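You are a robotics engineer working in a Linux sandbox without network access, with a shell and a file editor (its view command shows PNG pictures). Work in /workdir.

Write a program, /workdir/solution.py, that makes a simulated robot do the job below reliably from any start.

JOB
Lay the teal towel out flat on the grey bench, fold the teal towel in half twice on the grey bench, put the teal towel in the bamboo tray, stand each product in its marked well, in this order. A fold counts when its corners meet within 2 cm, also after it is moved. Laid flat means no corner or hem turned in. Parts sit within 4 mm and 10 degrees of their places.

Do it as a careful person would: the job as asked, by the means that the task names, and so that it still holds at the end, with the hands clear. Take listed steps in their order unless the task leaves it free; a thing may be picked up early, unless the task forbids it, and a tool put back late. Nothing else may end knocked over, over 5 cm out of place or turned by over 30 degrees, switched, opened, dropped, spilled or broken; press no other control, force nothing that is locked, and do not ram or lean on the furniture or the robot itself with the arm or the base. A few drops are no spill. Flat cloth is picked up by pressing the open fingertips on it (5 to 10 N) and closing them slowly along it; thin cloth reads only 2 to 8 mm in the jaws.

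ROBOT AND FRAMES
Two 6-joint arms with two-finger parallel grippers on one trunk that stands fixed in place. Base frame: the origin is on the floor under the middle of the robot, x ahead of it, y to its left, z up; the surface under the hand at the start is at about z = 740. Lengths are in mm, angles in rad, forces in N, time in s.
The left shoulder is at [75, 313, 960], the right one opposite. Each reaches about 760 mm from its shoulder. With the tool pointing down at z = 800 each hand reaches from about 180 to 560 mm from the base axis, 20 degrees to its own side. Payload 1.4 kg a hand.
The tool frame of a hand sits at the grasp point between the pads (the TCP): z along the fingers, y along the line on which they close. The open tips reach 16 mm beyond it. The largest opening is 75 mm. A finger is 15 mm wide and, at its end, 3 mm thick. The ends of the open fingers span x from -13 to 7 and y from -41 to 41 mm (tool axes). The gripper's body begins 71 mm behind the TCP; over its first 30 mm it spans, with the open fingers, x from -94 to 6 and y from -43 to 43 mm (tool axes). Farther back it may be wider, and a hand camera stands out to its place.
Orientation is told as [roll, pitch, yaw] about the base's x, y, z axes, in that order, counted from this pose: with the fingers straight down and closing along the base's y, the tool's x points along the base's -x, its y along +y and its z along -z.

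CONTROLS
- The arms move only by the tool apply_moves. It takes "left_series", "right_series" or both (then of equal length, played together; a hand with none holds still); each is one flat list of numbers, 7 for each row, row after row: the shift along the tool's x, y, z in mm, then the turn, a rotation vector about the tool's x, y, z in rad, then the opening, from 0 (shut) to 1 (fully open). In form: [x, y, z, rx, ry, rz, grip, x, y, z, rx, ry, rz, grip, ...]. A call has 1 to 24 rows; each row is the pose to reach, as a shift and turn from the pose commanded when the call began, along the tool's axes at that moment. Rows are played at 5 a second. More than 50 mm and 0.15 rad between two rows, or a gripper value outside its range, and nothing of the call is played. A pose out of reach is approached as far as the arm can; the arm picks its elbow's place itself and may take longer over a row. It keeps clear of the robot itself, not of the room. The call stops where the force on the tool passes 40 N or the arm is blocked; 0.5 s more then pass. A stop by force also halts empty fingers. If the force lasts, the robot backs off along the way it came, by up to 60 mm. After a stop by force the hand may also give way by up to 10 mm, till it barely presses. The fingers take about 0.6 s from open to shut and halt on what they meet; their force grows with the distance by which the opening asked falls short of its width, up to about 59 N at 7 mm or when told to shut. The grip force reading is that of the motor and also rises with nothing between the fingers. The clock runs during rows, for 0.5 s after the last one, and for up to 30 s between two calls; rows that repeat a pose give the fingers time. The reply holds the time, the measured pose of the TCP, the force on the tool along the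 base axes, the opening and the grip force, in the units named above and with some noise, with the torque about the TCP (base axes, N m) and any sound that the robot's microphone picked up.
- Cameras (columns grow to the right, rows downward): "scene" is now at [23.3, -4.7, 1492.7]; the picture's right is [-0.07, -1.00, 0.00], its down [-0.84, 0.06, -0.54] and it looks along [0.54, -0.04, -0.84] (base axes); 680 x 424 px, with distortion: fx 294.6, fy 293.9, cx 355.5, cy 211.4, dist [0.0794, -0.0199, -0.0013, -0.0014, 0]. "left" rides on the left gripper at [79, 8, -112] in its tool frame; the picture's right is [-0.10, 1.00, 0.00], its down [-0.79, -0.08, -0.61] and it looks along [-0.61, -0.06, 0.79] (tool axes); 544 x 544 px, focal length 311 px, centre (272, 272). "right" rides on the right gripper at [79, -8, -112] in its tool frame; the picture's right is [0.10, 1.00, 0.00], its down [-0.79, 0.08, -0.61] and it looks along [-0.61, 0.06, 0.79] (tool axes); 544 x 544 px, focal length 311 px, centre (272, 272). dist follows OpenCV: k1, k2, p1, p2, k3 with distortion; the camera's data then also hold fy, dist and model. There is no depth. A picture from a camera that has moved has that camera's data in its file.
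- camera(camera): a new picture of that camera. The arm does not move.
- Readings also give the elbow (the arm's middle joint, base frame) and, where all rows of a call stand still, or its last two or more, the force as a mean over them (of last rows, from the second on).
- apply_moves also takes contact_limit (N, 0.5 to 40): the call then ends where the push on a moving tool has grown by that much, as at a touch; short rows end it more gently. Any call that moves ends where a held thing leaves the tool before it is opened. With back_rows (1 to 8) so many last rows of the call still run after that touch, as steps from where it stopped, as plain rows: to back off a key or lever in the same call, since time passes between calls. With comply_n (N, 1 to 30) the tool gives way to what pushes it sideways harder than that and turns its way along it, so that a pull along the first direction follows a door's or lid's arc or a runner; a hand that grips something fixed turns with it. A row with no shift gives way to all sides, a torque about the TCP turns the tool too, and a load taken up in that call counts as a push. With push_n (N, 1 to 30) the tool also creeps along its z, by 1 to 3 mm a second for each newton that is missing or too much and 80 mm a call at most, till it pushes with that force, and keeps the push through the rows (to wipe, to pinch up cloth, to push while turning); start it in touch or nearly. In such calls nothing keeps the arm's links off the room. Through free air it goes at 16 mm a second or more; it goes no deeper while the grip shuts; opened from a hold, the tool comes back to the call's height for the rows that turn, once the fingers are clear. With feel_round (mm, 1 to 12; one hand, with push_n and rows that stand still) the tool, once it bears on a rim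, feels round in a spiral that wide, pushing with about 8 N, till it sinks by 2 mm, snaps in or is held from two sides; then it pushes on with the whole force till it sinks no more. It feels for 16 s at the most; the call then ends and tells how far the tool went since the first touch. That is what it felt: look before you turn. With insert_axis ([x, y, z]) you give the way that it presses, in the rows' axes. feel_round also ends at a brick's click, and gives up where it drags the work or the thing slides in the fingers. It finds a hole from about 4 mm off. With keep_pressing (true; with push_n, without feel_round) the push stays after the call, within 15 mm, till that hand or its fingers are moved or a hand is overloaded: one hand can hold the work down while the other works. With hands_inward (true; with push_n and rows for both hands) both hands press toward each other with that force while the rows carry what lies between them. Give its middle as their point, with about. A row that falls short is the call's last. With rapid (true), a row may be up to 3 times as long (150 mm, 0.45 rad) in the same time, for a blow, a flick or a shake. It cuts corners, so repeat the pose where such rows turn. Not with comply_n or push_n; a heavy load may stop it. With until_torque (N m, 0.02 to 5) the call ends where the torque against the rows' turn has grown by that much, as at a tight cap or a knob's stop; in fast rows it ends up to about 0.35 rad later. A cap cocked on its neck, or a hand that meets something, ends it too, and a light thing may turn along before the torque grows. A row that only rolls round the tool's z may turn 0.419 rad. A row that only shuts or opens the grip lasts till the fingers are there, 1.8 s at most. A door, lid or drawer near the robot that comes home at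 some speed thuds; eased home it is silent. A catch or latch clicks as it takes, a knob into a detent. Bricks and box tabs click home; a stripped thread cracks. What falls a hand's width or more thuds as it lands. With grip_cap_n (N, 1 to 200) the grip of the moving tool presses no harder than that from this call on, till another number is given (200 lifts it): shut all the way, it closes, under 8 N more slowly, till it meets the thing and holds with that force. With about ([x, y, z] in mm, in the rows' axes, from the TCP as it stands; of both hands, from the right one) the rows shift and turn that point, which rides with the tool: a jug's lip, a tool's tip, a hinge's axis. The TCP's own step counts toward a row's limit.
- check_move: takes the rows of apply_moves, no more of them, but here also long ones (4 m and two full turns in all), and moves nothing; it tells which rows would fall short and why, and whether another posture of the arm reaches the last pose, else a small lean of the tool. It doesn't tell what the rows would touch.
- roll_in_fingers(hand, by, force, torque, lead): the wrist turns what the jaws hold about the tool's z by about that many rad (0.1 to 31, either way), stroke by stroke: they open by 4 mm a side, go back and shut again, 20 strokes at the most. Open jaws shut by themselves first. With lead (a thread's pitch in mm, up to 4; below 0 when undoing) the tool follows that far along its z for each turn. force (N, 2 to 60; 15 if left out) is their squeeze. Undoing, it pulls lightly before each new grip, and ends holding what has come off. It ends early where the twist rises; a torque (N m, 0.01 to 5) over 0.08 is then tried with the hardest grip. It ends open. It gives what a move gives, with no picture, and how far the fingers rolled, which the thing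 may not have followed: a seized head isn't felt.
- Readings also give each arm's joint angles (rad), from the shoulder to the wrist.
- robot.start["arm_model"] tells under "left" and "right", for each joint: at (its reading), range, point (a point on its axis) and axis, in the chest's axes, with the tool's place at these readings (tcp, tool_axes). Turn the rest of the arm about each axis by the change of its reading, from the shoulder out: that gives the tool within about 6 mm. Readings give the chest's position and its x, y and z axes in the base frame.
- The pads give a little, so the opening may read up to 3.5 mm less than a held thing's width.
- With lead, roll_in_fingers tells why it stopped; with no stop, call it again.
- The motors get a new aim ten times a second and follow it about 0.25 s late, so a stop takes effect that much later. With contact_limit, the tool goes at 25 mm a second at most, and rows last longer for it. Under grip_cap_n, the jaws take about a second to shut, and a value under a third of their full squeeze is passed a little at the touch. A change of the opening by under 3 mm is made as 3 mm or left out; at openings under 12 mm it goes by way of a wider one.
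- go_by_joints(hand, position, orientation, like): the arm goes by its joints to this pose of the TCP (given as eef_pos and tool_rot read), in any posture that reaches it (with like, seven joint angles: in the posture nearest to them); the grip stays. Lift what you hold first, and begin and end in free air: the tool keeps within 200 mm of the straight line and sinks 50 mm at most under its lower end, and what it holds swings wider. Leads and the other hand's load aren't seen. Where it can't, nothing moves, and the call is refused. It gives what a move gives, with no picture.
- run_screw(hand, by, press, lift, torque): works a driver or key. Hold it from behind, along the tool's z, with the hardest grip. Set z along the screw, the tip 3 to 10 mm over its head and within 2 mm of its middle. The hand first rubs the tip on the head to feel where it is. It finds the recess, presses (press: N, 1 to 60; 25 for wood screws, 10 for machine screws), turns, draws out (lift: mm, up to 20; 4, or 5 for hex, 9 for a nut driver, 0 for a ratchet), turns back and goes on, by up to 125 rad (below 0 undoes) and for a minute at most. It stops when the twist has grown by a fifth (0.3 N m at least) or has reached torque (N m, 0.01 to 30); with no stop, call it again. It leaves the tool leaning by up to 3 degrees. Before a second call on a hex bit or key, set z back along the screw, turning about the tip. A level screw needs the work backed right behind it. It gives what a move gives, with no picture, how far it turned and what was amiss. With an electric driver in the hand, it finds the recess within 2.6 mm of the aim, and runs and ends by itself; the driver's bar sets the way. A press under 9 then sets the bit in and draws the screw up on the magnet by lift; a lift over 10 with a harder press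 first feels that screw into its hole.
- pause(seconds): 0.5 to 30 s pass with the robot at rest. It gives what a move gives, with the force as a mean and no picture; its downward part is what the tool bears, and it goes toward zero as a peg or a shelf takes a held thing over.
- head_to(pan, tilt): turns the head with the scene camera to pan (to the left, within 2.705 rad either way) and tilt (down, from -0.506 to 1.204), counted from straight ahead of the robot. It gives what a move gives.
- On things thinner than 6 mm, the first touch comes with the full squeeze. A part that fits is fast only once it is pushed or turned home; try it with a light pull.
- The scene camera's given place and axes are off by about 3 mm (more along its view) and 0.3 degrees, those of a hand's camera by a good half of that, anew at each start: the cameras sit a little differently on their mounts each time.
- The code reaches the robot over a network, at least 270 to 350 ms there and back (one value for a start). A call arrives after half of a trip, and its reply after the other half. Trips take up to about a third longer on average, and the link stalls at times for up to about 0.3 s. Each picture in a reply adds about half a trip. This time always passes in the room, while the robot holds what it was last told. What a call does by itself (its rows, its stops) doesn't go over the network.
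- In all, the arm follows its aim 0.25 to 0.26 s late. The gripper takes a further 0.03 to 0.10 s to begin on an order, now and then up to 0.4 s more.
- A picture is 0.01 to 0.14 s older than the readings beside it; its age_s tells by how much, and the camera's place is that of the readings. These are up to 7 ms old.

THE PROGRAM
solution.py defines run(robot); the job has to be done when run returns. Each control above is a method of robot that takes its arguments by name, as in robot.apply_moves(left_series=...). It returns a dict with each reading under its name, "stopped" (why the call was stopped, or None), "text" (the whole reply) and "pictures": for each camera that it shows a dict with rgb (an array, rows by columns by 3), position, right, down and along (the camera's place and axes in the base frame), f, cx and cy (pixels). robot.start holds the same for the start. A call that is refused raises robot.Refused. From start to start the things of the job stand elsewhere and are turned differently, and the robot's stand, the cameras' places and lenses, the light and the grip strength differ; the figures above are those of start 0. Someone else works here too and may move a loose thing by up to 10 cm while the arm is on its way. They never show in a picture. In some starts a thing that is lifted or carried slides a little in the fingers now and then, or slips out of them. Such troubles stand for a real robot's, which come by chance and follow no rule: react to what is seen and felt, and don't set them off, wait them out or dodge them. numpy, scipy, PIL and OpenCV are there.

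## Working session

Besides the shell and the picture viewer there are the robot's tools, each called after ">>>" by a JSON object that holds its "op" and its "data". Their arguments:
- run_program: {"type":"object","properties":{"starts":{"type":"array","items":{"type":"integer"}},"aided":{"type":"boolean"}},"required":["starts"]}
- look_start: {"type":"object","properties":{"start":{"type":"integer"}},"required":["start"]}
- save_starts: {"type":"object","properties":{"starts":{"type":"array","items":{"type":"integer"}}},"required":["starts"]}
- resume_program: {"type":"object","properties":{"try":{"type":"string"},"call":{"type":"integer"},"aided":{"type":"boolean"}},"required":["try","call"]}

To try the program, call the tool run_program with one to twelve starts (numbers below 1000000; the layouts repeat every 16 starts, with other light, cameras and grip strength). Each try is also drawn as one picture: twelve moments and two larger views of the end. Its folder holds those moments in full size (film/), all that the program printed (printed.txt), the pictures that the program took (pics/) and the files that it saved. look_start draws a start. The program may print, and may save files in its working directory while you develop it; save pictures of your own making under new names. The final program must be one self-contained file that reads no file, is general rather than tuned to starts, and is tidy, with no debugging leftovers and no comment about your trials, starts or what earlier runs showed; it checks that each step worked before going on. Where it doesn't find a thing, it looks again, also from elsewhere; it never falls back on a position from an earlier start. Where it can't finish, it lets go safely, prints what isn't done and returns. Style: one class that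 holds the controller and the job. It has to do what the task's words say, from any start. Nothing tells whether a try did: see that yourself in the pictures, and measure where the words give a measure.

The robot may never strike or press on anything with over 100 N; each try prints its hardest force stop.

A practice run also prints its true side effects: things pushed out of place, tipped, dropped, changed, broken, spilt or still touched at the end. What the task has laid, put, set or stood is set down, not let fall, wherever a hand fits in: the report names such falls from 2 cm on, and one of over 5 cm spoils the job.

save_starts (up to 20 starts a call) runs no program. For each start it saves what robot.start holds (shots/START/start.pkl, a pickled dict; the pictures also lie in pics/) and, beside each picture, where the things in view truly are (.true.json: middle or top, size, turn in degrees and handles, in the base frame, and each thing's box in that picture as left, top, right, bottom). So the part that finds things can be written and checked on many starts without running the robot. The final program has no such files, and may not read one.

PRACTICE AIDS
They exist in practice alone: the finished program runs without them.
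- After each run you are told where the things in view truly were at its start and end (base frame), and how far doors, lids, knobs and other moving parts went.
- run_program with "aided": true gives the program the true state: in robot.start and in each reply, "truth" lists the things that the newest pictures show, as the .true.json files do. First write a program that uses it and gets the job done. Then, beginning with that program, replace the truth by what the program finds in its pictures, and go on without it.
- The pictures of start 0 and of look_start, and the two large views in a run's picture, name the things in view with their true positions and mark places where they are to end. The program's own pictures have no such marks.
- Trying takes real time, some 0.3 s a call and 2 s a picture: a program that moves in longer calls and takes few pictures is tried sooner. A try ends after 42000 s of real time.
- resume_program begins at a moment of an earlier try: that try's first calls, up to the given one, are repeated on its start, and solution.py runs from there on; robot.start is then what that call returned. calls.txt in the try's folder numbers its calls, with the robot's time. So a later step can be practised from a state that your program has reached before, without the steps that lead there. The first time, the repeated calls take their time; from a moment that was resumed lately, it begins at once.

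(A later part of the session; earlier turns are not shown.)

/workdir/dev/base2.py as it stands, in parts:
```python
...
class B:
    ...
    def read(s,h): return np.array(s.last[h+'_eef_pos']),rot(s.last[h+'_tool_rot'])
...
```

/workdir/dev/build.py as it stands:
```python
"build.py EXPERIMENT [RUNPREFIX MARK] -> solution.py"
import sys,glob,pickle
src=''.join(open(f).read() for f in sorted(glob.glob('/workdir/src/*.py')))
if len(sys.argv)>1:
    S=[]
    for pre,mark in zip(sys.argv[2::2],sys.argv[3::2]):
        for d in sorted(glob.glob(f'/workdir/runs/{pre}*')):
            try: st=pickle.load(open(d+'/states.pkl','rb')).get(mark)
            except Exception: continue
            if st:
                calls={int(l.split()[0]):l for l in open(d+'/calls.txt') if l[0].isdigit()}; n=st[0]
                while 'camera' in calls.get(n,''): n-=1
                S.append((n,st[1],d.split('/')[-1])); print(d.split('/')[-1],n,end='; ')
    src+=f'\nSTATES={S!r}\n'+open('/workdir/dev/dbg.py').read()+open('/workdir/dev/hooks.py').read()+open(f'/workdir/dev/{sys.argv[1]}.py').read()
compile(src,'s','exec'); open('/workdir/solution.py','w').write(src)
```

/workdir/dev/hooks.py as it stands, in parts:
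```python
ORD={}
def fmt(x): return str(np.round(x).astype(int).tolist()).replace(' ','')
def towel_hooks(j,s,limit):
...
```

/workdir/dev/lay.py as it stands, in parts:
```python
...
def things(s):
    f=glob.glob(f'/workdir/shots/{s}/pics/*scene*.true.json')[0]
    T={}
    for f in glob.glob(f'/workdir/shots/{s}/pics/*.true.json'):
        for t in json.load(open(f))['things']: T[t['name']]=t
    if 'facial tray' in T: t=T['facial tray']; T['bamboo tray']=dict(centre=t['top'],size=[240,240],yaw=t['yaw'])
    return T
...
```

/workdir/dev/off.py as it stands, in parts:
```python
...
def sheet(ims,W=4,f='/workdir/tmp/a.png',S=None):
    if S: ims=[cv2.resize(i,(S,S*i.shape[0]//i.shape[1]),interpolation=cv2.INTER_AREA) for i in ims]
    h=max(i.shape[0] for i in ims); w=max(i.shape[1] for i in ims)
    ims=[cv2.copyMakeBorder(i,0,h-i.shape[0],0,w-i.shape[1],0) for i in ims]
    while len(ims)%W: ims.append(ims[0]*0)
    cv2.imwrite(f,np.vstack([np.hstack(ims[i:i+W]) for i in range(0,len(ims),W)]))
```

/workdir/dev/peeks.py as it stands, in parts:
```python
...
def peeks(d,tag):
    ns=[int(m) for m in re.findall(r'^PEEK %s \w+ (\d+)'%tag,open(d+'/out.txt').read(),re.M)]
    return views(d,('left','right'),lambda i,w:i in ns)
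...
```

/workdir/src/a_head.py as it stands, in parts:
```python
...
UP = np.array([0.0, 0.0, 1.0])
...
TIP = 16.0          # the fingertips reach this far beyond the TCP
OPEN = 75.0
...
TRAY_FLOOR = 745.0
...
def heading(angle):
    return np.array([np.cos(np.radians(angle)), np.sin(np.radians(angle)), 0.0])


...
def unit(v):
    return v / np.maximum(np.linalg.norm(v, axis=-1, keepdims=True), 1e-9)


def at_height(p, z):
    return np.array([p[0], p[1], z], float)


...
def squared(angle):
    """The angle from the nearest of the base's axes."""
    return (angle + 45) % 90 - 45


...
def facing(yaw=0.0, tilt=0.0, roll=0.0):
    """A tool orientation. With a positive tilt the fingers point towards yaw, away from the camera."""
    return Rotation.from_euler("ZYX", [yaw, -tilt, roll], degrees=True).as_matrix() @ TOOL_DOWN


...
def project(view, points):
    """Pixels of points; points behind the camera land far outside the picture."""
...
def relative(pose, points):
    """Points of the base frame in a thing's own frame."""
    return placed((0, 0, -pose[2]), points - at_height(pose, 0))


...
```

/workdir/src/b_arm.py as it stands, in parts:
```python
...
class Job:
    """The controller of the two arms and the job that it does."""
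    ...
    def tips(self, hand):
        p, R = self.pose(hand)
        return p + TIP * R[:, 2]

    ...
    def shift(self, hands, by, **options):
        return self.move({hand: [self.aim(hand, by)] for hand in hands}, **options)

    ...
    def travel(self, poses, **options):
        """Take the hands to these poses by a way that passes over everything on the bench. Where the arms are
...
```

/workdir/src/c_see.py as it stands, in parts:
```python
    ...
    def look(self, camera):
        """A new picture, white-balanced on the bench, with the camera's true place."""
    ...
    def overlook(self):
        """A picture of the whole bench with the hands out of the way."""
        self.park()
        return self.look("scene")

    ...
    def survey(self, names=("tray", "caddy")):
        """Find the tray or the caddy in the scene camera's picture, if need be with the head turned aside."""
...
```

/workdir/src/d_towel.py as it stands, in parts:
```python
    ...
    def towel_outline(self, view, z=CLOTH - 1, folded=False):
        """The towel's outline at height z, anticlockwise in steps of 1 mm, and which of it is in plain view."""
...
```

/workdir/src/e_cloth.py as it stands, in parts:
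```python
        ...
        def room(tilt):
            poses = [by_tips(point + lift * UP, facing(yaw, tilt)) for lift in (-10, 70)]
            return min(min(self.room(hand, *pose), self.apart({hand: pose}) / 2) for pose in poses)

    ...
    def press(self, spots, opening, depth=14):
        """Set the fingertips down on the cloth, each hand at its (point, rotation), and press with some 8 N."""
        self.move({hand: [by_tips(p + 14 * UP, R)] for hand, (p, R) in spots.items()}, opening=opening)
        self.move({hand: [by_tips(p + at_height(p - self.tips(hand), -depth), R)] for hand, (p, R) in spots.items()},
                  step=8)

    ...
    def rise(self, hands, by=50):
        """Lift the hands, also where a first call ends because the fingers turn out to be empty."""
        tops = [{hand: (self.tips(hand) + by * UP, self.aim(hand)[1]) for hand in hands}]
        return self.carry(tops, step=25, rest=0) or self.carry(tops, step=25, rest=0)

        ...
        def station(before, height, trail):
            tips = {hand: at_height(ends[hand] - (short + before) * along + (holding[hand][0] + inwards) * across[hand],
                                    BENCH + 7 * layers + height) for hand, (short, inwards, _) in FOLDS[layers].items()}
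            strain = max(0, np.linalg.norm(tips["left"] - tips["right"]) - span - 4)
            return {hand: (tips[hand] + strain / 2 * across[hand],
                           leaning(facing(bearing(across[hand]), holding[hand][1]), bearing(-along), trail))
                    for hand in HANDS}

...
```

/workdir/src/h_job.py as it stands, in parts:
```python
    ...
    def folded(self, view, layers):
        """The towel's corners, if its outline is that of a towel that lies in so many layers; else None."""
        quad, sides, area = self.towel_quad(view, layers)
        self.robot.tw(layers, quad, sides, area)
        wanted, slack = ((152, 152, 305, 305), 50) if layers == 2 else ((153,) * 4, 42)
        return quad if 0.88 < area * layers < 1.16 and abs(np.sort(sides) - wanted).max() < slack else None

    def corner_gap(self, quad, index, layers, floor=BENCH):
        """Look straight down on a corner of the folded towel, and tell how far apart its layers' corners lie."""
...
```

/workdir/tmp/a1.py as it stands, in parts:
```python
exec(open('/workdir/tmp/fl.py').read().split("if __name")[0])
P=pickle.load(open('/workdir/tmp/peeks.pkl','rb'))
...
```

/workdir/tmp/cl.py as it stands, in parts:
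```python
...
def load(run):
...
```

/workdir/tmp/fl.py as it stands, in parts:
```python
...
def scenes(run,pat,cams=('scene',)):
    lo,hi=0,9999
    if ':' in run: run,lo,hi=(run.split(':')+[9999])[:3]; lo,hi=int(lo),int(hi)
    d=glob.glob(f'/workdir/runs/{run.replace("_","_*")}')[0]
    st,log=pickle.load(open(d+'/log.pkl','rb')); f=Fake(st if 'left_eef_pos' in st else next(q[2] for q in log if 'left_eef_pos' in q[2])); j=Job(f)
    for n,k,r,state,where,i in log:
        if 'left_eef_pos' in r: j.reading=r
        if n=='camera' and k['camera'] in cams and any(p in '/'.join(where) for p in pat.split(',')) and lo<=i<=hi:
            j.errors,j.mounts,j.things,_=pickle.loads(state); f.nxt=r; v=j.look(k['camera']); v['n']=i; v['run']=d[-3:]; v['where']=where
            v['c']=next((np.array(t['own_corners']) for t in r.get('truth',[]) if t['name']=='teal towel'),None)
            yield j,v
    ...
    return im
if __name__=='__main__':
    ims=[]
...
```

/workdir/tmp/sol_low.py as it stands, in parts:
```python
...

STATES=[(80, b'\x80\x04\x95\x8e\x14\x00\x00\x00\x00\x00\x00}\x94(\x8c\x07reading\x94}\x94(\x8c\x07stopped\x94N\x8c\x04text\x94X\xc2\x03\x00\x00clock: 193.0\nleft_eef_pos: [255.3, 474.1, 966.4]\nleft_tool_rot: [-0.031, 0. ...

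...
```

```bash
cd /workdir && cat > dev/x33.py <<'E'
def order(s):
    c=np.array(s.truth['teal towel']['own_corners']); a=c[:,2].argmin(); d=max(((a+1)%4,(a-1)%4),key=lambda i:c[i,2]); b=(2*a-d)%4; ORD['o']=[a,b,(a+2)%4,d]
def report(j,s,tag):
    t=s.truth['bamboo tray']; T=[*t['centre'][:2],squared(t['yaw'])]; c=relative(T,np.array(s.truth['teal towel']['own_corners'])[ORD['o']])[:,[1,0,2]]
    print(tag,fmt(T),fmt(c[0,:2]),fmt((c[1:]-c[0])[:,:2]),fmt(c[:,2]-745),'%.0f'%np.linalg.norm(c[:,None,:2]-c[:,:2],axis=-1).max(),s.truth['teal towel']['top_z'])
def peer(j,target,direction,distance):
    eye=target+distance*unit(direction); best=(-1e9,None)
    for yaw,tilt,roll in product(range(-135,136,15),range(-30,31,10),range(-40,41,10)):
        R=facing(yaw,tilt,roll); p=eye-R@[79,-8,-112]; x,y,z=np.array([[0.1,1,0],[-0.79,0.08,-0.61],[-0.61,0.06,0.79]])@((target-eye)@R)
        if z<=0 or abs(x/z)>0.62 or not -0.62<y/z<-0.15 or (p+TIP*R[:,2])[2]-41*abs(R[2,1])<785: continue
        best=max(best,(min(j.room('right',p,R),6)-abs(x/z),(p,R)),key=lambda o:o[0])
    return best
DEPTH=5; OVER=10
def main(j,s):
    towel_hooks(j,s,9999)
    q=j.folded(j.survey(['tray']),4); q=np.roll(q,2-(q@heading(45)).argmax(),0); order(s); report(j,s,'start')
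    yaw=squared(j.things['tray'][2]); u,v=heading(yaw+90),heading(yaw)
    if 1:
      for az in (0,25,45):
        for th in (55,50,45,40,35,30,25):
            b=peer(j,at_height(q[2],755)-10*u,heading(yaw+az)*np.sin(np.radians(th))+UP*np.cos(np.radians(th)),165/np.cos(np.radians(th)))
            if b[0]>2: print(az,th,end=';'); j.travel({'right':b[1]},opening=OPEN); j.look('right'); break
    middle=at_height(q.mean(0),TRAY_FLOOR+17); d=114-((q-at_height(j.things['tray'],0))@u).max()
    R=facing(yaw+90); print('d',round(d))
    j.travel(j.station({'right':(middle+45*UP,R)}),opening=OPEN)
    j.press({'right':(middle,R)},OPEN,DEPTH); print(j.reading['right_contact_force']); t0=j.tips('right')
    for k in (d,8,8,8):
        j.shift(['right'],k*u,step=6); j.look('right'); report(j,s,fmt((j.tips('right')-t0)@u))
    j.rise(['right'],60); j.look('right'); report(j,s,'up')
    j.corner_gap(q+(d+5)*u,2,4,TRAY_FLOOR); j.overlook()
E
python3 dev/build.py x33 086_start212 stowed 086_start220 stowed; grep -h "MARK" runs/086_start216/out.txt runs/086_start211/out.txt runs/086_start218/out.txt| tr '\n' ' '; python3 - <<'E'
import pickle
st,L=pickle.load(open('/workdir/runs/086_start212/log.pkl','rb'))
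for t in L[-3][2].get('truth',[])+L[-1][2].get('truth',[]): print(t)
E
```

```text
086_start212 134; 086_start220 138; ==== MARK cal 11 21.3 26 ==== MARK tw126 126 285.0 565 ==== MARK tw137 137 313.8 603 ==== MARK tw159 159 357.5 750 ==== MARK tw160 160 357.5 751 ==== MARK tw170 170 383.9 800 ==== MARK tw174 174 394.1 807 ==== MARK tw181 181 411.2 837 ==== MARK tw193 193 443.3 916 ==== MARK again217 217 519.6 1138 ==== MARK tw300 300 699.0 1513 ==== MARK tw311 311 727.5 1549 ==== MARK tw332 332 769.3 1653 ==== MARK tw333 333 769.3 1654 ==== MARK tw342 342 795.2 1694 ==== MARK again383 383 915.3 2106 ==== MARK cal 11 21.6 27 ==== MARK tw83 83 199.9 431 ==== MARK tw94 94 228.3 472 ==== MARK tw116 116 271.8 622 ==== MARK tw117 117 271.8 623 ==== MARK tw126 126 299.1 672 ==== MARK again179 179 432.6 1071 ==== MARK tw209 209 492.9 1207 ==== MARK tw220 220 520.9 1247 ==== MARK tw242 242 564.1 1386 ==== MARK tw243 243 564.1 1387 ==== MARK tw247 247 574.8 1394 ==== MARK tw254 254 593.4 1430 ==== MARK tw266 266 625.9 1525 ==== MARK again317 317 788.6 2022 ==== MARK cal 11 21.3 26 ==== MARK tw83 83 206.5 471 ==== MARK tw94 94 235.7 515 ==== MARK tw115 115 279.3 650 ==== MARK tw116 116 279.3 651 ==== MARK tw125 125 306.2 700 ==== MARK tw129 129 316.6 708 ==== MARK tw136 136 333.9 742 ==== MARK tw148 148 366.9 831 ==== MARK again196 196 517.0 1260 {'name': 'teal towel', 'centre': [365.0, -440.0, 758.0], 'corners': [[264.0, -401.0, 748.0], [315.0, -536.0, 770.0], [457.0, -499.0, 758.0], [410.0, -335.0, 761.0]], 'top_z': 782.0, 'own_corners': [[411.0, -355.0, 748.0], [408.0, -346.0, 754.0], [410.0, -335.0, 761.0], [420.0, -348.0, 768.0]], 'lies_open': 0.28}
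{'name': 'grey bench', 'top': [600.0, -55.0, 740.0], 'size': [1190.0, 850.0], 'yaw': -90.0}
{'name': 'facial tray', 'top': [365.0, -434.0, 745.0], 'size': [228.0, 228.0], 'yaw': -77.0}
{'name': 'facial caddy', 'centre': [647.0, 181.0, 750.0], 'size': [200.0, 130.0, 20.0], 'yaw': 169.0, 'tilt': 0, 'foot_top_z': [740.0, 760.0]}
{'name': 'small cleanser bottle', 'centre': [468.0, 219.0, 792.0], 'size': [32.0, 32.0, 88.0], 'yaw': -97.0, 'tilt': 0, 'foot_top_z': [748.0, 836.0]}
{'name': 'small toner bottle', 'centre': [460.0, 152.0, 788.0], 'size': [28.0, 28.0, 80.0], 'yaw': -97.0, 'tilt': 0, 'foot_top_z': [748.0, 828.0]}
{'name': 'small serum bottle', 'centre': [477.0, 287.0, 781.0], 'size': [24.0, 24.0, 66.0], 'yaw': -97.0, 'tilt': 0, 'foot_top_z': [748.0, 814.0]}
{'name': 'small mask jar', 'centre': [392.0, 160.0, 769.0], 'size': [42.0, 42.0, 42.0], 'yaw': -97.0, 'tilt': 0, 'foot_top_z': [748.0, 790.0]}
{'name': 'small cream jar', 'centre': [409.0, 295.0, 768.0], 'size': [36.0, 36.0, 40.0], 'yaw': -97.0, 'tilt': 0, 'foot_top_z': [748.0, 788.0]}
{'name': 'small eye gel vial', 'centre': [401.0, 228.0, 776.0], 'size': [19.0, 19.0, 56.0], 'yaw': -97.0, 'tilt': 0, 'foot_top_z': [748.0, 804.0]}
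{'name': 'bamboo tray', 'centre': [365.0, -434.0, 751.0], 'size': [240.0, 240.0, 22.0], 'yaw': -77.0, 'tilt': 0, 'foot_top_z': [740.0, 762.0]}
{'name': 'goods board', 'centre': [435.0, 224.0, 744.0], 'size': [200.0, 120.0, 8.0], 'yaw': -97.0, 'tilt': 0, 'foot_top_z': [740.0, 748.0]}
{'name': 'teal towel', 'centre': [365.0, -440.0, 758.0], 'corners': [[264.0, -401.0, 748.0], [315.0, -536.0, 770.0], [457.0, -499.0, 758.0], [410.0, -335.0, 761.0]], 'top_z': 782.0, 'own_corners': [[411.0, -355.0, 748.0], [408.0, -346.0, 754.0], [410.0, -335.0, 761.0], [420.0, -348.0, 768.0]], 'lies_open': 0.28}
{'name': 'grey bench', 'top': [600.0, -55.0, 740.0], 'size': [1190.0, 850.0], 'yaw': -90.0}
{'name': 'facial tray', 'top': [365.0, -434.0, 745.0], 'size': [228.0, 228.0], 'yaw': -77.0}
{'name': 'facial caddy', 'centre': [647.0, 181.0, 750.0], 'size': [200.0, 130.0, 20.0], 'yaw': 169.0, 'tilt': 0, 'foot_top_z': [740.0, 760.0]}
{'name': 'small cleanser bottle', 'centre': [468.0, 219.0, 792.0], 'size': [32.0, 32.0, 88.0], 'yaw': -97.0, 'tilt': 0, 'foot_top_z': [748.0, 836.0]}
{'name': 'small toner bottle', 'centre': [460.0, 152.0, 788.0], 'size': [28.0, 28.0, 80.0], 'yaw': -97.0, 'tilt': 0, 'foot_top_z': [748.0, 828.0]}
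{'name': 'small serum bottle', 'centre': [477.0, 287.0, 781.0], 'size': [24.0, 24.0, 66.0], 'yaw': -97.0, 'tilt': 0, 'foot_top_z': [748.0, 814.0]}
{'name': 'small mask jar', 'centre': [392.0, 160.0, 769.0], 'size': [42.0, 42.0, 42.0], 'yaw': -97.0, 'tilt': 0, 'foot_top_z': [748.0, 790.0]}
{'name': 'small cream jar', 'centre': [409.0, 295.0, 768.0], 'size': [36.0, 36.0, 40.0], 'yaw': -97.0, 'tilt': 0, 'foot_top_z': [748.0, 788.0]}
{'name': 'small eye gel vial', 'centre': [401.0, 228.0, 776.0], 'size': [19.0, 19.0, 56.0], 'yaw': -97.0, 'tilt': 0, 'foot_top_z': [748.0, 804.0]}
{'name': 'bamboo tray', 'centre': [365.0, -434.0, 751.0], 'size': [240.0, 240.0, 22.0], 'yaw': -77.0, 'tilt': 0, 'foot_top_z': [740.0, 762.0]}
{'name': 'goods board', 'centre': [435.0, 224.0, 744.0], 'size': [200.0, 120.0, 8.0], 'yaw': -97.0, 'tilt': 0, 'foot_top_z': [740.0, 748.0]}
```

>>> {"op": "resume_program", "data": {"try": "086_start220", "call": 138, "aided": true}}

```text
start 220: the program ran to its end; ended at 380 s after 27 calls; force stops 0; side effects: none; picture: runs/087_start220/film.png
truly, at the start (base frame, mm): teal towel middle [404.0, -49.0, 758.0], its own corners [[280.0, -73.0, 743.0], [403.0, -148.0, 743.0], [526.0, -78.0, 743.0], [370.0, 60.0, 743.0]], 35% lying open; grey bench top [600.0, -105.0, 740.0], turned -90.0 degrees; facial tray top [448.0, -420.0, 745.0], turned -120.0 degrees; facial caddy middle [647.0, 178.0, 750.0], turned 140.0 degrees; small cleanser bottle middle [469.0, 192.0, 792.0], turned -101.0 degrees; small toner bottle middle [456.0, 125.0, 788.0], turned -101.0 degrees; small serum bottle middle [482.0, 258.0, 781.0], turned -101.0 degrees; small mask jar middle [390.0, 137.0, 769.0], turned -101.0 degrees; small cream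 jar middle [415.0, 271.0, 768.0], turned -101.0 degrees; small eye gel vial middle [402.0, 204.0, 776.0], turned -101.0 degrees; goods board middle [436.0, 198.0, 744.0], turned -101.0 degrees; bamboo tray middle [448.0, -420.0, 751.0], turned -120.0 degrees
truly, at the end (base frame, mm): teal towel middle [466.0, -402.0, 758.0], its own corners [[551.0, -374.0, 748.0], [552.0, -361.0, 751.0], [568.0, -346.0, 748.0], [569.0, -359.0, 759.0]], 29% lying open; grey bench top [600.0, -105.0, 740.0], turned -90.0 degrees; facial tray top [459.0, -402.0, 745.0], turned -120.0 degrees; facial caddy middle [647.0, 178.0, 750.0], turned 140.0 degrees; small cleanser bottle middle [469.0, 192.0, 792.0], turned -101.0 degrees; small toner bottle middle [456.0, 125.0, 788.0], turned -101.0 degrees; small serum bottle middle [482.0, 258.0, 781.0], turned -101.0 degrees; small mask jar middle [390.0, 137.0, 769.0], turned -101.0 degrees; small cream jar middle [415.0, 271.0, 768.0], turned -101.0 degrees; small eye gel vial middle [402.0, 204.0, 776.0], turned -101.0 degrees; bamboo tray middle [459.0, -402.0, 751.0], turned -120.0 degrees; goods board middle [436.0, 198.0, 744.0], turned -101.0 degrees
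start [448,-420,-30] [63,67] [[10,-5],[30,2],[15,8]] [3,7,5,16] 30 780.0
0 30;25 25;45 25;d 26
[1.2, -0.3, 2.1]
17 [450,-417,-30] [66,67] [[11,-5],[31,0],[20,8]] [3,6,3,13] 31 782.0
26 [453,-412,-30] [68,66] [[11,-5],[33,1],[21,9]] [3,6,3,13] 33 782.0
34 [455,-408,-30] [69,66] [[11,-5],[33,1],[21,9]] [3,6,3,13] 33 782.0
42 [459,-402,-30] [71,65] [[11,-5],[32,1],[21,9]] [3,6,3,13] 32 782.0
up [459,-402,-30] [70,66] [[12,-6],[33,1],[22,8]] [3,6,3,14] 33 780.0
TRAY[6,-6] [[13,-3],[32,9],[19,13]] 33 m13 h14|
```

```bash
cd /workdir; cat > tmp/ob.py <<'E'
exec(open('/workdir/tmp/fl.py').read().split("if __name")[0])
ims=[]
for run in sys.argv[2:]:
  for j,v in scenes(run,sys.argv[1],('right','left')):
    if v['c'] is None: continue
    p=project(v,v['c']); m=p.mean(0); K=3; M=np.array([[K,0,200-K*m[0]],[0,K,200-K*m[1]]]); im=cv2.warpAffine((v['rgb'][...,::-1]*250).clip(0,255).astype('u1'),M,(400,400),flags=cv2.INTER_CUBIC)
    for k,x in enumerate(p): cv2.circle(im,tuple((K*(x-m)+200).astype(int)),2,[(0,0,255),(0,255,255),(255,0,0),(255,255,255)][k],-1)
    cv2.putText(im,'%s:%d'%(v['run'],v['n']),(2,12),0,0.45,(0,0,255),1,cv2.LINE_AA); ims.append(im)
sheet(ims,int(os.environ.get('W',4)))
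E
python3 tmp/ob.py "" 087_220:0:146
```

```text
(no output)
```

View /workdir/tmp/a.png

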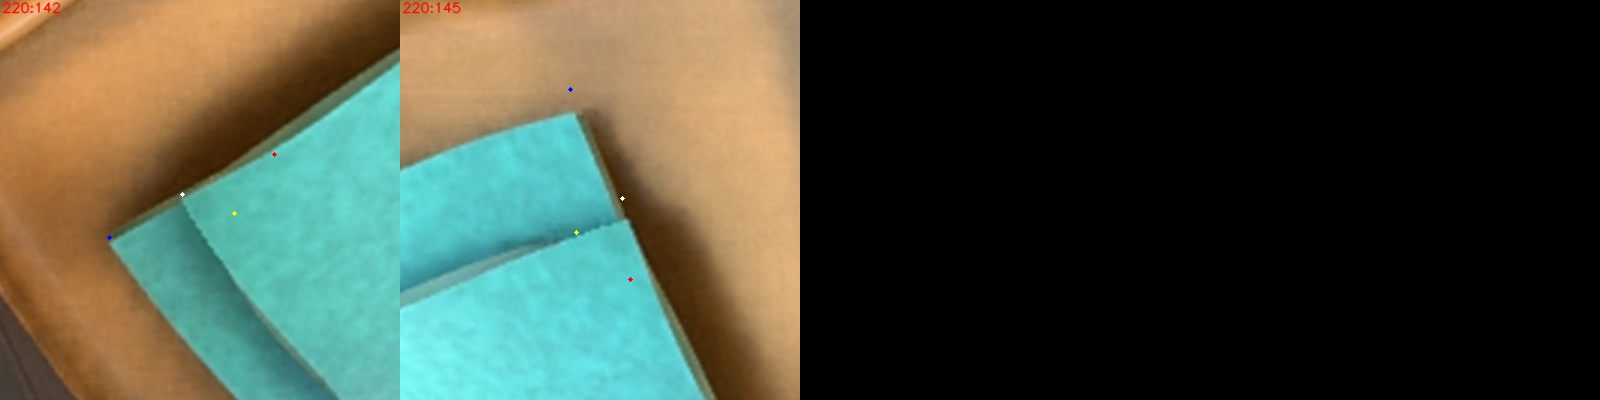

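```bash
cd /workdir && python3 - <<'E'
s=open('dev/x33.py').read()
a=s.index("    if 1:\n")
s=s[:a]+'''    T=at_height(j.things['tray'],0); d=114-((q-T)@u).max(); back=((q[:2]-T)@u); print('d',round(d),back.round(),((q-T)@v).round())
    R=facing(yaw-90); p=at_height(T+((q[:2].mean(0)-T)@v)*v+(back.min()-12)*u,TRAY_FLOOR+5)
    j.travel(j.station({'right':(p+45*UP,R)}),opening=OPEN); j.look('right')
    j.press({'right':(p+12*UP,R)},OPEN,12); print(j.reading['right_contact_force'],j.tips('right')-p); t0=j.tips('right')
    for k in (d,8,8,8,8):
        j.shift(['right'],k*u,step=6); j.look('scene'); report(j,s,fmt((j.tips('right')-t0)@u))
    j.shift(['right'],-12*u,step=6)
    j.rise(['right'],60); j.look('right'); report(j,s,'up')
    j.corner_gap(q+(d+5)*u,2,4,TRAY_FLOOR); j.overlook()
'''
open('dev/x33.py','w').write(s)
E
python3 dev/build.py x33 086_start212 stowed 086_start220 stowed
```

```text
086_start212 134; 086_start220 138; 
```

>>> {"op": "resume_program", "data": {"try": "086_start220", "call": 138, "aided": true}}

```text
start 220: the program ran to its end; ended at 366 s after 24 calls; force stops 0; side effects: none; picture: runs/088_start220/film.png
truly, at the start (base frame, mm): teal towel middle [404.0, -49.0, 758.0], its own corners [[280.0, -73.0, 743.0], [403.0, -148.0, 743.0], [526.0, -78.0, 743.0], [370.0, 60.0, 743.0]], 35% lying open; grey bench top [600.0, -105.0, 740.0], turned -90.0 degrees; facial tray top [448.0, -420.0, 745.0], turned -120.0 degrees; facial caddy middle [647.0, 178.0, 750.0], turned 140.0 degrees; small cleanser bottle middle [469.0, 192.0, 792.0], turned -101.0 degrees; small toner bottle middle [456.0, 125.0, 788.0], turned -101.0 degrees; small serum bottle middle [482.0, 258.0, 781.0], turned -101.0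 degrees; small mask jar middle [390.0, 137.0, 769.0], turned -101.0 degrees; small cream jar middle [415.0, 271.0, 768.0], turned -101.0 degrees; small eye gel vial middle [402.0, 204.0, 776.0], turned -101.0 degrees; goods board middle [436.0, 198.0, 744.0], turned -101.0 degrees; bamboo tray middle [448.0, -420.0, 751.0], turned -120.0 degrees
truly, at the end (base frame, mm): teal towel middle [459.0, -407.0, 757.0], its own corners [[546.0, -377.0, 749.0], [547.0, -366.0, 754.0], [560.0, -357.0, 749.0], [561.0, -368.0, 765.0]], 28% lying open; grey bench top [600.0, -105.0, 740.0], turned -90.0 degrees; facial tray top [448.0, -420.0, 745.0], turned -120.0 degrees; facial caddy middle [647.0, 178.0, 750.0], turned 140.0 degrees; small cleanser bottle middle [469.0, 192.0, 792.0], turned -101.0 degrees; small toner bottle middle [456.0, 125.0, 788.0], turned -101.0 degrees; small serum bottle middle [482.0, 258.0, 781.0], turned -101.0 degrees; small mask jar middle [390.0, 137.0, 769.0], turned -101.0 degrees; small cream jar middle [415.0, 271.0, 768.0], turned -101.0 degrees; small eye gel vial middle [402.0, 204.0, 776.0], turned -101.0 degrees; bamboo tray middle [448.0, -420.0, 751.0], turned -120.0 degrees; goods board middle [436.0, 198.0, 744.0], turned -101.0 degrees
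start [448,-420,-30] [63,67] [[10,-5],[30,2],[15,8]] [3,7,5,16] 30 780.0
d 26 [-88. -68.] [-55. 104.  63. -88.]
[0.1, 0.0, 1.1] [ 0.3 -0.6  2.9]
25 [448,-420,-30] [63,67] [[11,-4],[30,2],[16,8]] [3,7,5,16] 30 787.0
33 [448,-420,-30] [64,67] [[11,-4],[31,3],[16,8]] [3,7,5,16] 31 788.0
40 [448,-420,-30] [71,67] [[10,-5],[31,1],[16,8]] [3,7,4,16] 31 790.0
49 [448,-420,-30] [79,64] [[11,-4],[31,2],[16,8]] [3,7,4,16] 31 789.0
56 [448,-420,-30] [86,63] [[10,-5],[24,2],[17,7]] [4,9,4,20] 24 790.0
up [448,-420,-30] [86,63] [[10,-5],[24,2],[15,8]] [4,9,4,20] 24 779.0
TRAY[6,-7] [[11,-2],[23,8],[13,12]] 24 m12 h18|
```

```bash
cd /workdir && sed -i 's/for k in (d,8,8,8,8):/for k in (d+32,8,8,8):/' dev/x33.py && python3 dev/build.py x33 086_start212 stowed 086_start220 stowed
```

```text
086_start212 134; 086_start220 138; 
```

>>> {"op": "resume_program", "data": {"try": "086_start220", "call": 138, "aided": true}}

```text
start 220: the program ran to its end; ended at 365 s after 22 calls; force stops 0; side effects: none; picture: runs/089_start220/film.png
truly, at the start (base frame, mm): teal towel middle [404.0, -49.0, 758.0], its own corners [[280.0, -73.0, 743.0], [403.0, -148.0, 743.0], [526.0, -78.0, 743.0], [370.0, 60.0, 743.0]], 35% lying open; grey bench top [600.0, -105.0, 740.0], turned -90.0 degrees; facial tray top [448.0, -420.0, 745.0], turned -120.0 degrees; facial caddy middle [647.0, 178.0, 750.0], turned 140.0 degrees; small cleanser bottle middle [469.0, 192.0, 792.0], turned -101.0 degrees; small toner bottle middle [456.0, 125.0, 788.0], turned -101.0 degrees; small serum bottle middle [482.0, 258.0, 781.0], turned -101.0 degrees; small mask jar middle [390.0, 137.0, 769.0], turned -101.0 degrees; small cream jar middle [415.0, 271.0, 768.0], turned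 -101.0 degrees; small eye gel vial middle [402.0, 204.0, 776.0], turned -101.0 degrees; goods board middle [436.0, 198.0, 744.0], turned -101.0 degrees; bamboo tray middle [448.0, -420.0, 751.0], turned -120.0 degrees
truly, at the end (base frame, mm): teal towel middle [468.0, -389.0, 758.0], its own corners [[553.0, -363.0, 748.0], [551.0, -356.0, 759.0], [560.0, -357.0, 749.0], [569.0, -351.0, 772.0]], 27% lying open; grey bench top [600.0, -105.0, 740.0], turned -90.0 degrees; facial tray top [448.0, -420.0, 745.0], turned -120.0 degrees; facial caddy middle [647.0, 178.0, 750.0], turned 140.0 degrees; small cleanser bottle middle [469.0, 192.0, 792.0], turned -101.0 degrees; small toner bottle middle [456.0, 125.0, 788.0], turned -101.0 degrees; small serum bottle middle [482.0, 258.0, 781.0], turned -101.0 degrees; small mask jar middle [390.0, 137.0, 769.0], turned -101.0 degrees; small cream jar middle [415.0, 271.0, 768.0], turned -101.0 degrees; small eye gel vial middle [402.0, 204.0, 776.0], turned -101.0 degrees; bamboo tray middle [448.0, -420.0, 751.0], turned -120.0 degrees; goods board middle [436.0, 198.0, 744.0], turned -101.0 degrees
start [448,-420,-30] [63,67] [[10,-5],[30,2],[15,8]] [3,7,5,16] 30 780.0
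d 26 [-88. -68.] [-55. 104.  63. -88.]
[0.1, 0.0, 0.8] [ 0.5 -0.4  2.8]
56 [448,-420,-30] [88,64] [[10,-6],[23,2],[17,7]] [5,11,4,22] 23 788.0
65 [448,-420,-30] [95,63] [[7,-5],[15,3],[17,6]] [6,14,4,27] 18 788.0
72 [448,-420,-30] [100,62] [[6,-4],[10,3],[18,8]] [5,14,4,28] 20 788.0
80 [448,-420,-30] [102,62] [[6,-4],[9,3],[19,7]] [3,14,4,27] 21 788.0
up [448,-420,-30] [102,62] [[5,-5],[9,3],[18,8]] [3,14,4,27] 20 781.0
TRAY[6,-7] [[6,-4],[8,5],[16,12]] 20 m5 h26|
```

```bash
cd /workdir; cat tmp/hv.py; ls runs/089*/film
```

```text
"hv.py RUN:lo:hi ... raw pictures of all cameras"
exec(open('/workdir/tmp/fl.py').read().split("if __name__")[0])
ims=[]; S=int(os.environ.get('S',300))
for run in sys.argv[1:]:
    for j,v in scenes(run,os.environ.get('P',''),os.environ.get('C','scene,left,right').split(',')):
        if v['camera']=='scene': im=topview(v,490/S)
        else:
            im=show(v)
            if v['c'] is not None:
                for k,q in enumerate(project(v,v['c'])): cv2.circle(im,tuple(q.astype(int)),3,[(0,0,255),(0,255,255)][k%2],-1)
            im=cv2.resize(im[:400,72:472],(S,S),interpolation=cv2.INTER_AREA); cv2.putText(im,f"{v['run']}:{v['n']} {v['camera']}",(2,11),0,0.4,(0,0,255),1,cv2.LINE_AA)
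        ims.append(im)
sheet(ims,int(os.environ.get('W',6))); print(len(ims))
00_316s.png
01_327s.png
02_327s.png
03_340s.png
04_342s.png
05_344s.png
06_344s.png
07_346s.png
08_364s.png
09_364s.png
10_364s.png
11_365s.png
```

```bash
cd /workdir && cp dev/x33.py dev/x33b.py && python3 - <<'E'
s=open('dev/x33.py').read()
a=s.index("    R=facing(yaw-90)")
s=s[:a]+'''    R=facing(yaw+90); p=at_height(T+102*u+42*v,TRAY_FLOOR-3)
    j.travel(j.station({'right':(p+55*UP,R)}),opening=30); j.look('right')
    j.press({'right':(p+12*UP,R)},30,12); print(j.reading['right_contact_force'],j.tips('right')-p); t0=j.tips('right')
    for k in (14,8,8,8):
        j.shift(['right'],-k*u,step=6); j.look('right'); report(j,s,fmt((j.tips('right')-t0)@u))
    j.shift(['right'],12*u,step=6)
    j.rise(['right'],60); j.look('right'); report(j,s,'up')
    j.corner_gap(q-15*u,2,4,TRAY_FLOOR); j.overlook(); report(j,s,'end')
'''
open('dev/x33.py','w').write(s)
E
python3 dev/build.py x33 086_start212 stowed 086_start220 stowed; python3 tmp/ob.py "" 089_220:150
```

```text
086_start212 134; 086_start220 138; 
```

View /workdir/tmp/a.png

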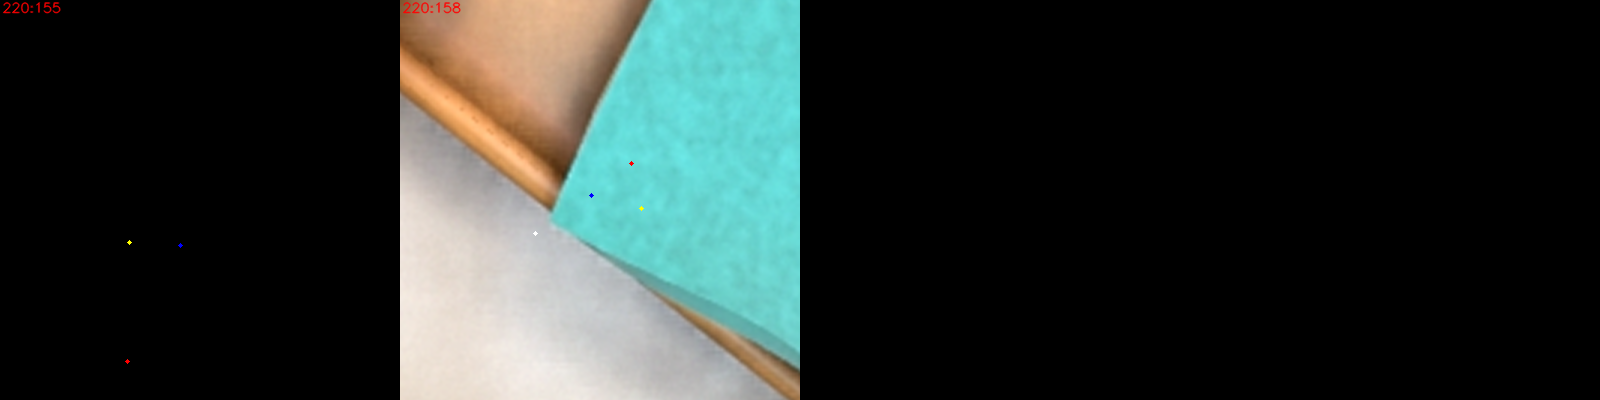

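>>> {"op": "resume_program", "data": {"try": "086_start220", "call": 138, "aided": true}}

```text
start 220: the program ran to its end; ended at 357 s after 21 calls; force stops 0; side effects: none; picture: runs/090_start220/film.png
truly, at the start (base frame, mm): teal towel middle [404.0, -49.0, 758.0], its own corners [[280.0, -73.0, 743.0], [403.0, -148.0, 743.0], [526.0, -78.0, 743.0], [370.0, 60.0, 743.0]], 35% lying open; grey bench top [600.0, -105.0, 740.0], turned -90.0 degrees; facial tray top [448.0, -420.0, 745.0], turned -120.0 degrees; facial caddy middle [647.0, 178.0, 750.0], turned 140.0 degrees; small cleanser bottle middle [469.0, 192.0, 792.0], turned -101.0 degrees; small toner bottle middle [456.0, 125.0, 788.0], turned -101.0 degrees; small serum bottle middle [482.0, 258.0, 781.0], turned -101.0 degrees; small mask jar middle [390.0, 137.0, 769.0], turned -101.0 degrees; small cream jar middle [415.0, 271.0, 768.0], turned -101.0 degrees; small eye gel vial middle [402.0, 204.0, 776.0], turned -101.0 degrees; goods board middle [436.0, 198.0, 744.0], turned -101.0 degrees; bamboo tray middle [448.0, -420.0, 751.0], turned -120.0 degrees
truly, at the end (base frame, mm): teal towel middle [451.0, -429.0, 758.0], its own corners [[538.0, -403.0, 748.0], [536.0, -392.0, 750.0], [553.0, -379.0, 748.0], [552.0, -393.0, 761.0]], 28% lying open; grey bench top [600.0, -105.0, 740.0], turned -90.0 degrees; facial tray top [448.0, -420.0, 745.0], turned -120.0 degrees; facial caddy middle [647.0, 178.0, 750.0], turned 140.0 degrees; small cleanser bottle middle [469.0, 192.0, 792.0], turned -101.0 degrees; small toner bottle middle [456.0, 125.0, 788.0], turned -101.0 degrees; small serum bottle middle [482.0, 258.0, 781.0], turned -101.0 degrees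; small mask jar middle [390.0, 137.0, 769.0], turned -101.0 degrees; small cream jar middle [415.0, 271.0, 768.0], turned -101.0 degrees; small eye gel vial middle [402.0, 204.0, 776.0], turned -101.0 degrees; bamboo tray middle [448.0, -420.0, 751.0], turned -120.0 degrees; goods board middle [436.0, 198.0, 744.0], turned -101.0 degrees
start [448,-420,-30] [63,67] [[10,-5],[30,2],[15,8]] [3,7,5,16] 30 780.0
d 26 [-88. -68.] [-55. 104.  63. -88.]
[2.6, -0.2, 3.7] [ 0.9 -0.5 10.1]
-7 [448,-420,-30] [63,67] [[10,-3],[27,2],[16,9]] [3,3,1,18] 27 780.0
-14 [448,-420,-30] [61,68] [[9,-4],[22,4],[17,9]] [3,2,1,20] 22 780.0
-22 [448,-420,-30] [57,69] [[5,-5],[17,4],[14,7]] [3,2,1,19] 18 781.0
-29 [448,-420,-30] [52,69] [[4,-6],[14,4],[12,6]] [3,2,1,19] 14 782.0
up [448,-420,-30] [60,69] [[9,-7],[28,1],[16,7]] [3,5,3,16] 28 780.0
TRAY[6,-7] [[10,-5],[27,8],[13,11]] 28 m12 h17|end [448,-420,-30] [60,69] [[9,-7],[28,1],[16,7]] [3,5,3,16] 28 780.0
```

```bash
cd /workdir && cat > tmp/a2.py <<'E'
exec(open('/workdir/tmp/fl.py').read().split("if __name")[0])
P=pickle.load(open('/workdir/tmp/peeks.pkl','rb')); j=Job.__new__(Job); X=[]; last=None
for v in P:
    if v['kind']!='f2': continue
    first=last is None or last[0]!=v['key'][0] or v['key'][1]-last[1]>20; last=v['key']
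    v=dict(v,rgb=v['rgb'].astype('f4'),clear=v['clear'].astype('f4')); q=v['quad']; F=unit(q[3]-q[[2,0]]); c=(v['c']-v['c'][0])@F.T
    if abs(c).max()>40: continue
    o,pl=j.towel_outline(v,755,True); p=(o-q[3])@F.T
    side=p[(p[:,0]>-100)&pl,1].max()
    m=(p[:,1]>side-35)&pl; L=np.ptp(p[m,0])
    m2=(p[:,1]>side-75)&(p[:,1]<side-55)&pl; L2=np.ptp(p[m2,0])
    print(v['key'],first,round(L),round(L2),round(np.linalg.norm(q[3]-q[2])),c[1:,0].round()); X.append([first,L,np.linalg.norm(q[3]-q[2]),*c[1:,0]])
X=np.array(X)
for sel in (X[:,0]>0,X[:,0]<1):
  for k in (1,2):
    e=2*X[sel,k]-abs(X[sel,4]-X[sel,3]); print(e.mean(),e.std())
E
python3 tmp/a2.py; python3 - <<'E'
import glob,numpy as np
for f in sorted(glob.glob('/workdir/runs/08[56]*/out.txt')):
    L=[l for l in open(f) if ' cam ' in l and '[[' in l or l.startswith('FOLDGAP')]
    for i,l in enumerate(L):
        if l.startswith('FOLDGAP'):
            k=i+1
            while k<len(L) and 'look/fold' in L[k]: k+=1
            if k-i<7 or k>=len(L): continue
            a,b=[np.array(eval(x[x.index('[['):x.index(']]')+2])) for x in (L[k-1],L[k])]
            o=np.argsort(a[:,2]); print(f[14:26],(b-a)[o][:,:2].tolist())
E
```

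```text
('085_start200', 275) True 166 1 164 [ 11.  13. -29.]
('085_start200', 284) False 167 157 164 [12. 15.  7.]
('085_start201', 164) True 163 160 160 [  9.  -3. -15.]
('085_start201', 173) False 157 149 160 [10. -1. -6.]
('085_start206', 133) True 161 2 164 [10.  9. -8.]
('085_start206', 142) False 160 151 163 [10. 10. -1.]
('085_start206', 287) True 167 1 165 [  7.   8. -17.]
('085_start206', 296) False 167 159 168 [ 7. 15. -8.]
('085_start207', 118) True 165 2 166 [15. 14. -2.]
('085_start207', 127) False 164 4 164 [14. 14.  7.]
('085_start207', 272) True 161 1 168 [ 12.  -8. -21.]
('085_start207', 281) False 162 2 164 [ 13.  -6. -15.]
('085_start209', 97) True 163 159 163 [11.  2. -6.]
('085_start209', 106) False 162 155 155 [10.  4. -8.]
('085_start209', 223) True 160 2 167 [17.  9. -2.]
('085_start209', 233) False 159 157 160 [16. 12. -0.]
('086_start211', 119) True 170 2 164 [10. 18.  6.]
('086_start211', 128) False 169 162 167 [ 9. 19.  4.]
('086_start211', 245) True 160 2 156 [10.  7.  0.]
('086_start212', 101) True 168 2 163 [ 7. 11. -2.]
('086_start212', 110) False 155 160 161 [ 6. 12. -1.]
('086_start213', 99) True 157 1 152 [  8. -23.   9.]
('086_start213', 108) False 157 2 155 [ 9. -0. 11.]
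('086_start213', 268) True 162 1 160 [  4.  -5. -15.]
('086_start213', 277) False 156 147 151 [  5.  -2. -12.]
('086_start215', 188) True 169 163 168 [  9.   4. -18.]
('086_start215', 197) False 164 160 164 [  8.  12. -11.]
('086_start216', 162) True 169 167 166 [10. 13.  2.]
('086_start216', 172) False 166 161 163 [11. 15.  3.]
('086_start216', 335) True 169 1 167 [10. 18. -0.]
('086_start216', 344) False 171 163 167 [10. 18.  3.]
('086_start218', 118) True 167 0 163 [ 9. 11.  3.]
('086_start218', 127) False 165 3 157 [ 9. 18. 19.]
('086_start220', 98) True 171 171 166 [ 9. 18.  4.]
('086_start220', 107) False 166 162 162 [ 8. 23. 14.]
('086_start221', 198) True 82 172 164 [ 4. 12. -1.]
('086_start221', 207) False 79 3 164 [ 5. 13.  0.]
313.2905589301601 39.36305862987905
319.4461287904235 12.961265941385038
308.96750108736654 39.631845738791796
316.02491454799133 9.90946475000863
086_start210 [[0, 0], [0, 0], [0, 0], [0, 0]]
086_start211 [[0, 0], [0, 0], [0, 0], [0, 0]]
086_start211 [[0, 0], [0, 0], [0, 0], [0, 0]]
086_start212 [[0, 0], [0, 0], [0, 0], [0, 0]]
086_start213 [[0, 0], [0, 0], [0, 0], [0, 0]]
086_start213 [[0, 0], [0, 0], [0, 0], [0, 0]]
086_start215 [[0, 0], [0, 0], [0, 0], [0, 0]]
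086_start216 [[0, 0], [0, 0], [0, 0], [0, 0]]
086_start216 [[0, 0], [0, 0], [0, 0], [0, 0]]
086_start218 [[0, 0], [0, 0], [0, 0], [0, 0]]
086_start220 [[0, 0], [0, 0], [0, 0], [0, 0]]
086_start221 [[0, 0], [0, 0], [0, 0], [0, 0]]
```

```bash
cd /workdir && grep -A22 FOLDGAP runs/086_start220/out.txt | cut -c1-200; python3 - <<'E'
import glob,numpy as np
for f in sorted(glob.glob('/workdir/runs/086*/out.txt')):
    L=[l for l in open(f) if ' cam ' in l and '[[' in l or l.startswith('FOLDGAP')]
    for i,l in enumerate(L):
        if l.startswith('FOLDGAP'):
            k=i+1
            while k<len(L) and 'scene' not in L[k]: k+=1
            if k-i<7 or k>=len(L): continue
            a,b=[np.array(eval(x[x.index('[['):x.index(']]')+2])) for x in (L[k-1],L[k])]
            o=np.argsort(b[:,2]); print(f[14:26],(b-a)[o][:,:2].tolist(),(a-a[o[0]])[o][1:].tolist(),(b-b[o[0]])[o][1:].tolist())
E
```

```text
FOLDGAP
82 192.2 carry/drape/fold l tips [390.8 -81.9 839. ] err [-3.1  1.5 -3. ] [-0.   1.5  0.1] F [4.0, -3.1, 0.0] gap 6.0
82 192.2 carry/drape/fold r tips [ 387.5 -166.5  840.6] err [-2.9  2.5 -1.5] [ 0.5  1.  -0.1] F [4.5, 0.8, -0.2] gap 6.6
83 193.9 carry/drape/fold l tips [365.2 -81.9 821.3] err [-2.4  0.5 -2.7] [-0.2  1.4 -0. ] F [2.4, -1.7, -0.5] gap 6.0
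83 193.9 carry/drape/fold r tips [ 362.8 -167.   822.9] err [-1.4  1.  -1.1] [ 0.5  1.  -0.1] F [1.9, -0.4, -0.7] gap 6.6
84 cam left look/fold/fold_twice [[294, -56, 749], [286, -60, 756], [370, -58, 837], [372, -60, 818]] 847.0 0.28
85 cam right look/fold/fold_twice [[294, -56, 749], [286, -60, 756], [370, -58, 837], [372, -60, 818]] 846.0 0.28
W left [278.9 -62.9 748. ] None [ 86. -19.  73.] [31. 45.]
W right [ 281.7 -208.2  748. ] None [81. 41. 75.] [26. 35.]
86 197.4 carry/drape/fold l tips [325.8 -87.9 792.9] err [-2.   0.4 -1. ] [0.  1.2 0.3] F [1.5, -0.4, -2.7] gap 5.7
86 197.4 carry/drape/fold r tips [ 331.4 -172.9  791.4] err [-3.4  1.  -2.6] [0.4 1.  0. ] F [2.2, 0.0, -1.5] gap 6.6
87 cam left look/fold/fold_twice [[293, -56, 749], [285, -60, 755], [324, -65, 807], [332, -66, 789]] 814.0 0.26
88 cam right look/fold/fold_twice [[293, -56, 749], [285, -60, 755], [324, -65, 807], [332, -66, 789]] 814.0 0.26
W left [281.2 -62.5 748. ] None [ 45. -25.  45.] [31. 45.]
W right [ 281.7 -208.4  748. ] None [50. 35. 43.] [26. 35.]
89 200.7 carry/drape/fold l tips [309.6 -95.8 773.2] err [ 4.2 -8.3 14.5] [-2.9 -0.8  0.4] F [-0.2, -1.1, 1.5] gap 5.4
89 200.7 carry/drape/fold r tips [ 315.4 -170.5  763.2] err [5.  2.2 5. ] [ 1.  -1.1 -0.1] F [1.3, -0.8, 0.6] gap 6.6
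90 cam left look/fold/fold_twice [[292, -60, 743], [284, -63, 751], [301, -72, 782], [316, -75, 768]] 788.0 0.25
91 cam right look/fold/fold_twice [[292, -60, 743], [284, -63, 751], [301, -72, 782], [316, -75, 768]] 788.0 0.25
W left [280.7 -67.  748. ] None [ 29. -29.  25.] [31. 45.]
W right [ 285.1 -211.2  748. ] None [30. 41. 15.] [26. 35.]
92 203.9 fold/fold_twice/do_towel l tips [318.8 -91.1 773.5] err [-1.3 -3.2  2.6] [-1.1 -0.6 -0.4] F [-0.8, 0.6, -0.6] gap 44.1
92 203.9 fold/fold_twice/do_towel r tips [ 324.5 -170.6  767.4] err [-1.7  0.6 -1.3] [-0.2  0.4  0.2] F [-4.5, -1.3, 2.3] gap 43.8
086_start210 [[-3, -2], [-3, -2], [-8, 6], [3, 5]] [[-11, -3, 10], [9, -4, 25], [110, -61, 15]] [[-11, -3, 11], [4, 4, 11], [116, -54, 18]]
086_start211 [[-1, 1], [-2, 1], [-22, 0], [-24, 10]] [[-9, -1, 7], [4, 10, 31], [17, -11, 22]] [[-10, -1, 6], [-17, 9, 11], [-6, -2, 17]]
086_start211 [[1, 0], [0, 1], [-15, 13], [-22, 31]] [[-9, -7, 6], [10, -4, 38], [23, -26, 20]] [[-10, -6, 4], [-6, 9, 8], [0, 5, 18]]
086_start212 [[-12, -1], [-13, -1], [-26, 11], [-36, 12]] [[-6, -1, 8], [3, -6, 37], [26, -5, 15]] [[-7, -1, 6], [-11, 6, 13], [2, 8, 23]]
086_start213 [[-3, 1], [-4, 1], [-6, 6], [-32, 17]] [[-6, 7, 10], [22, -28, 18], [23, 0, 20]] [[-7, 7, 7], [19, -23, 16], [-6, 16, 19]]
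086_start213 [[0, 3], [-13, 2], [0, 3], [-10, 13]] [[18, 4, 30], [-5, -11, 7], [25, -8, 26]] [[5, 3, 7], [-5, -11, 7], [15, 2, 14]]
086_start215 [[-21, -5], [-22, -5], [-42, -2], [-36, 12]] [[-8, 1, 10], [17, -7, 34], [33, -15, 25]] [[-9, 1, 6], [-4, -4, 11], [18, 2, 22]]
086_start216 [[-21, -2], [-21, -4], [-39, -3], [-52, 6]] [[-10, -1, 7], [5, 4, 38], [29, -5, 14]] [[-10, -3, 5], [-13, 3, 11], [-2, 3, 25]]
086_start216 [[0, 1], [-1, 1], [-22, 15], [-27, 6]] [[-9, -1, 12], [4, -12, 43], [27, -10, 20]] [[-10, -1, 5], [-18, 2, 11], [0, -5, 29]]
086_start218 [[-1, 3], [-1, 2], [-18, 3], [-15, 20]] [[-8, 5, 8], [7, 8, 25], [10, -23, 30]] [[-8, 4, 6], [-10, 8, 12], [-4, -6, 17]]
086_start220 [[-1, 5], [-2, 4], [-28, 18], [-29, 18]] [[-8, -3, 8], [9, -12, 39], [24, -15, 25]] [[-9, -4, 4], [-18, 1, 9], [-4, -2, 16]]
086_start221 [[0, 0], [0, 1], [-17, 9], [-24, 5]] [[-5, -6, 5], [5, -7, 45], [25, -5, 22]] [[-5, -5, 5], [-12, 2, 13], [1, 0, 23]]
```

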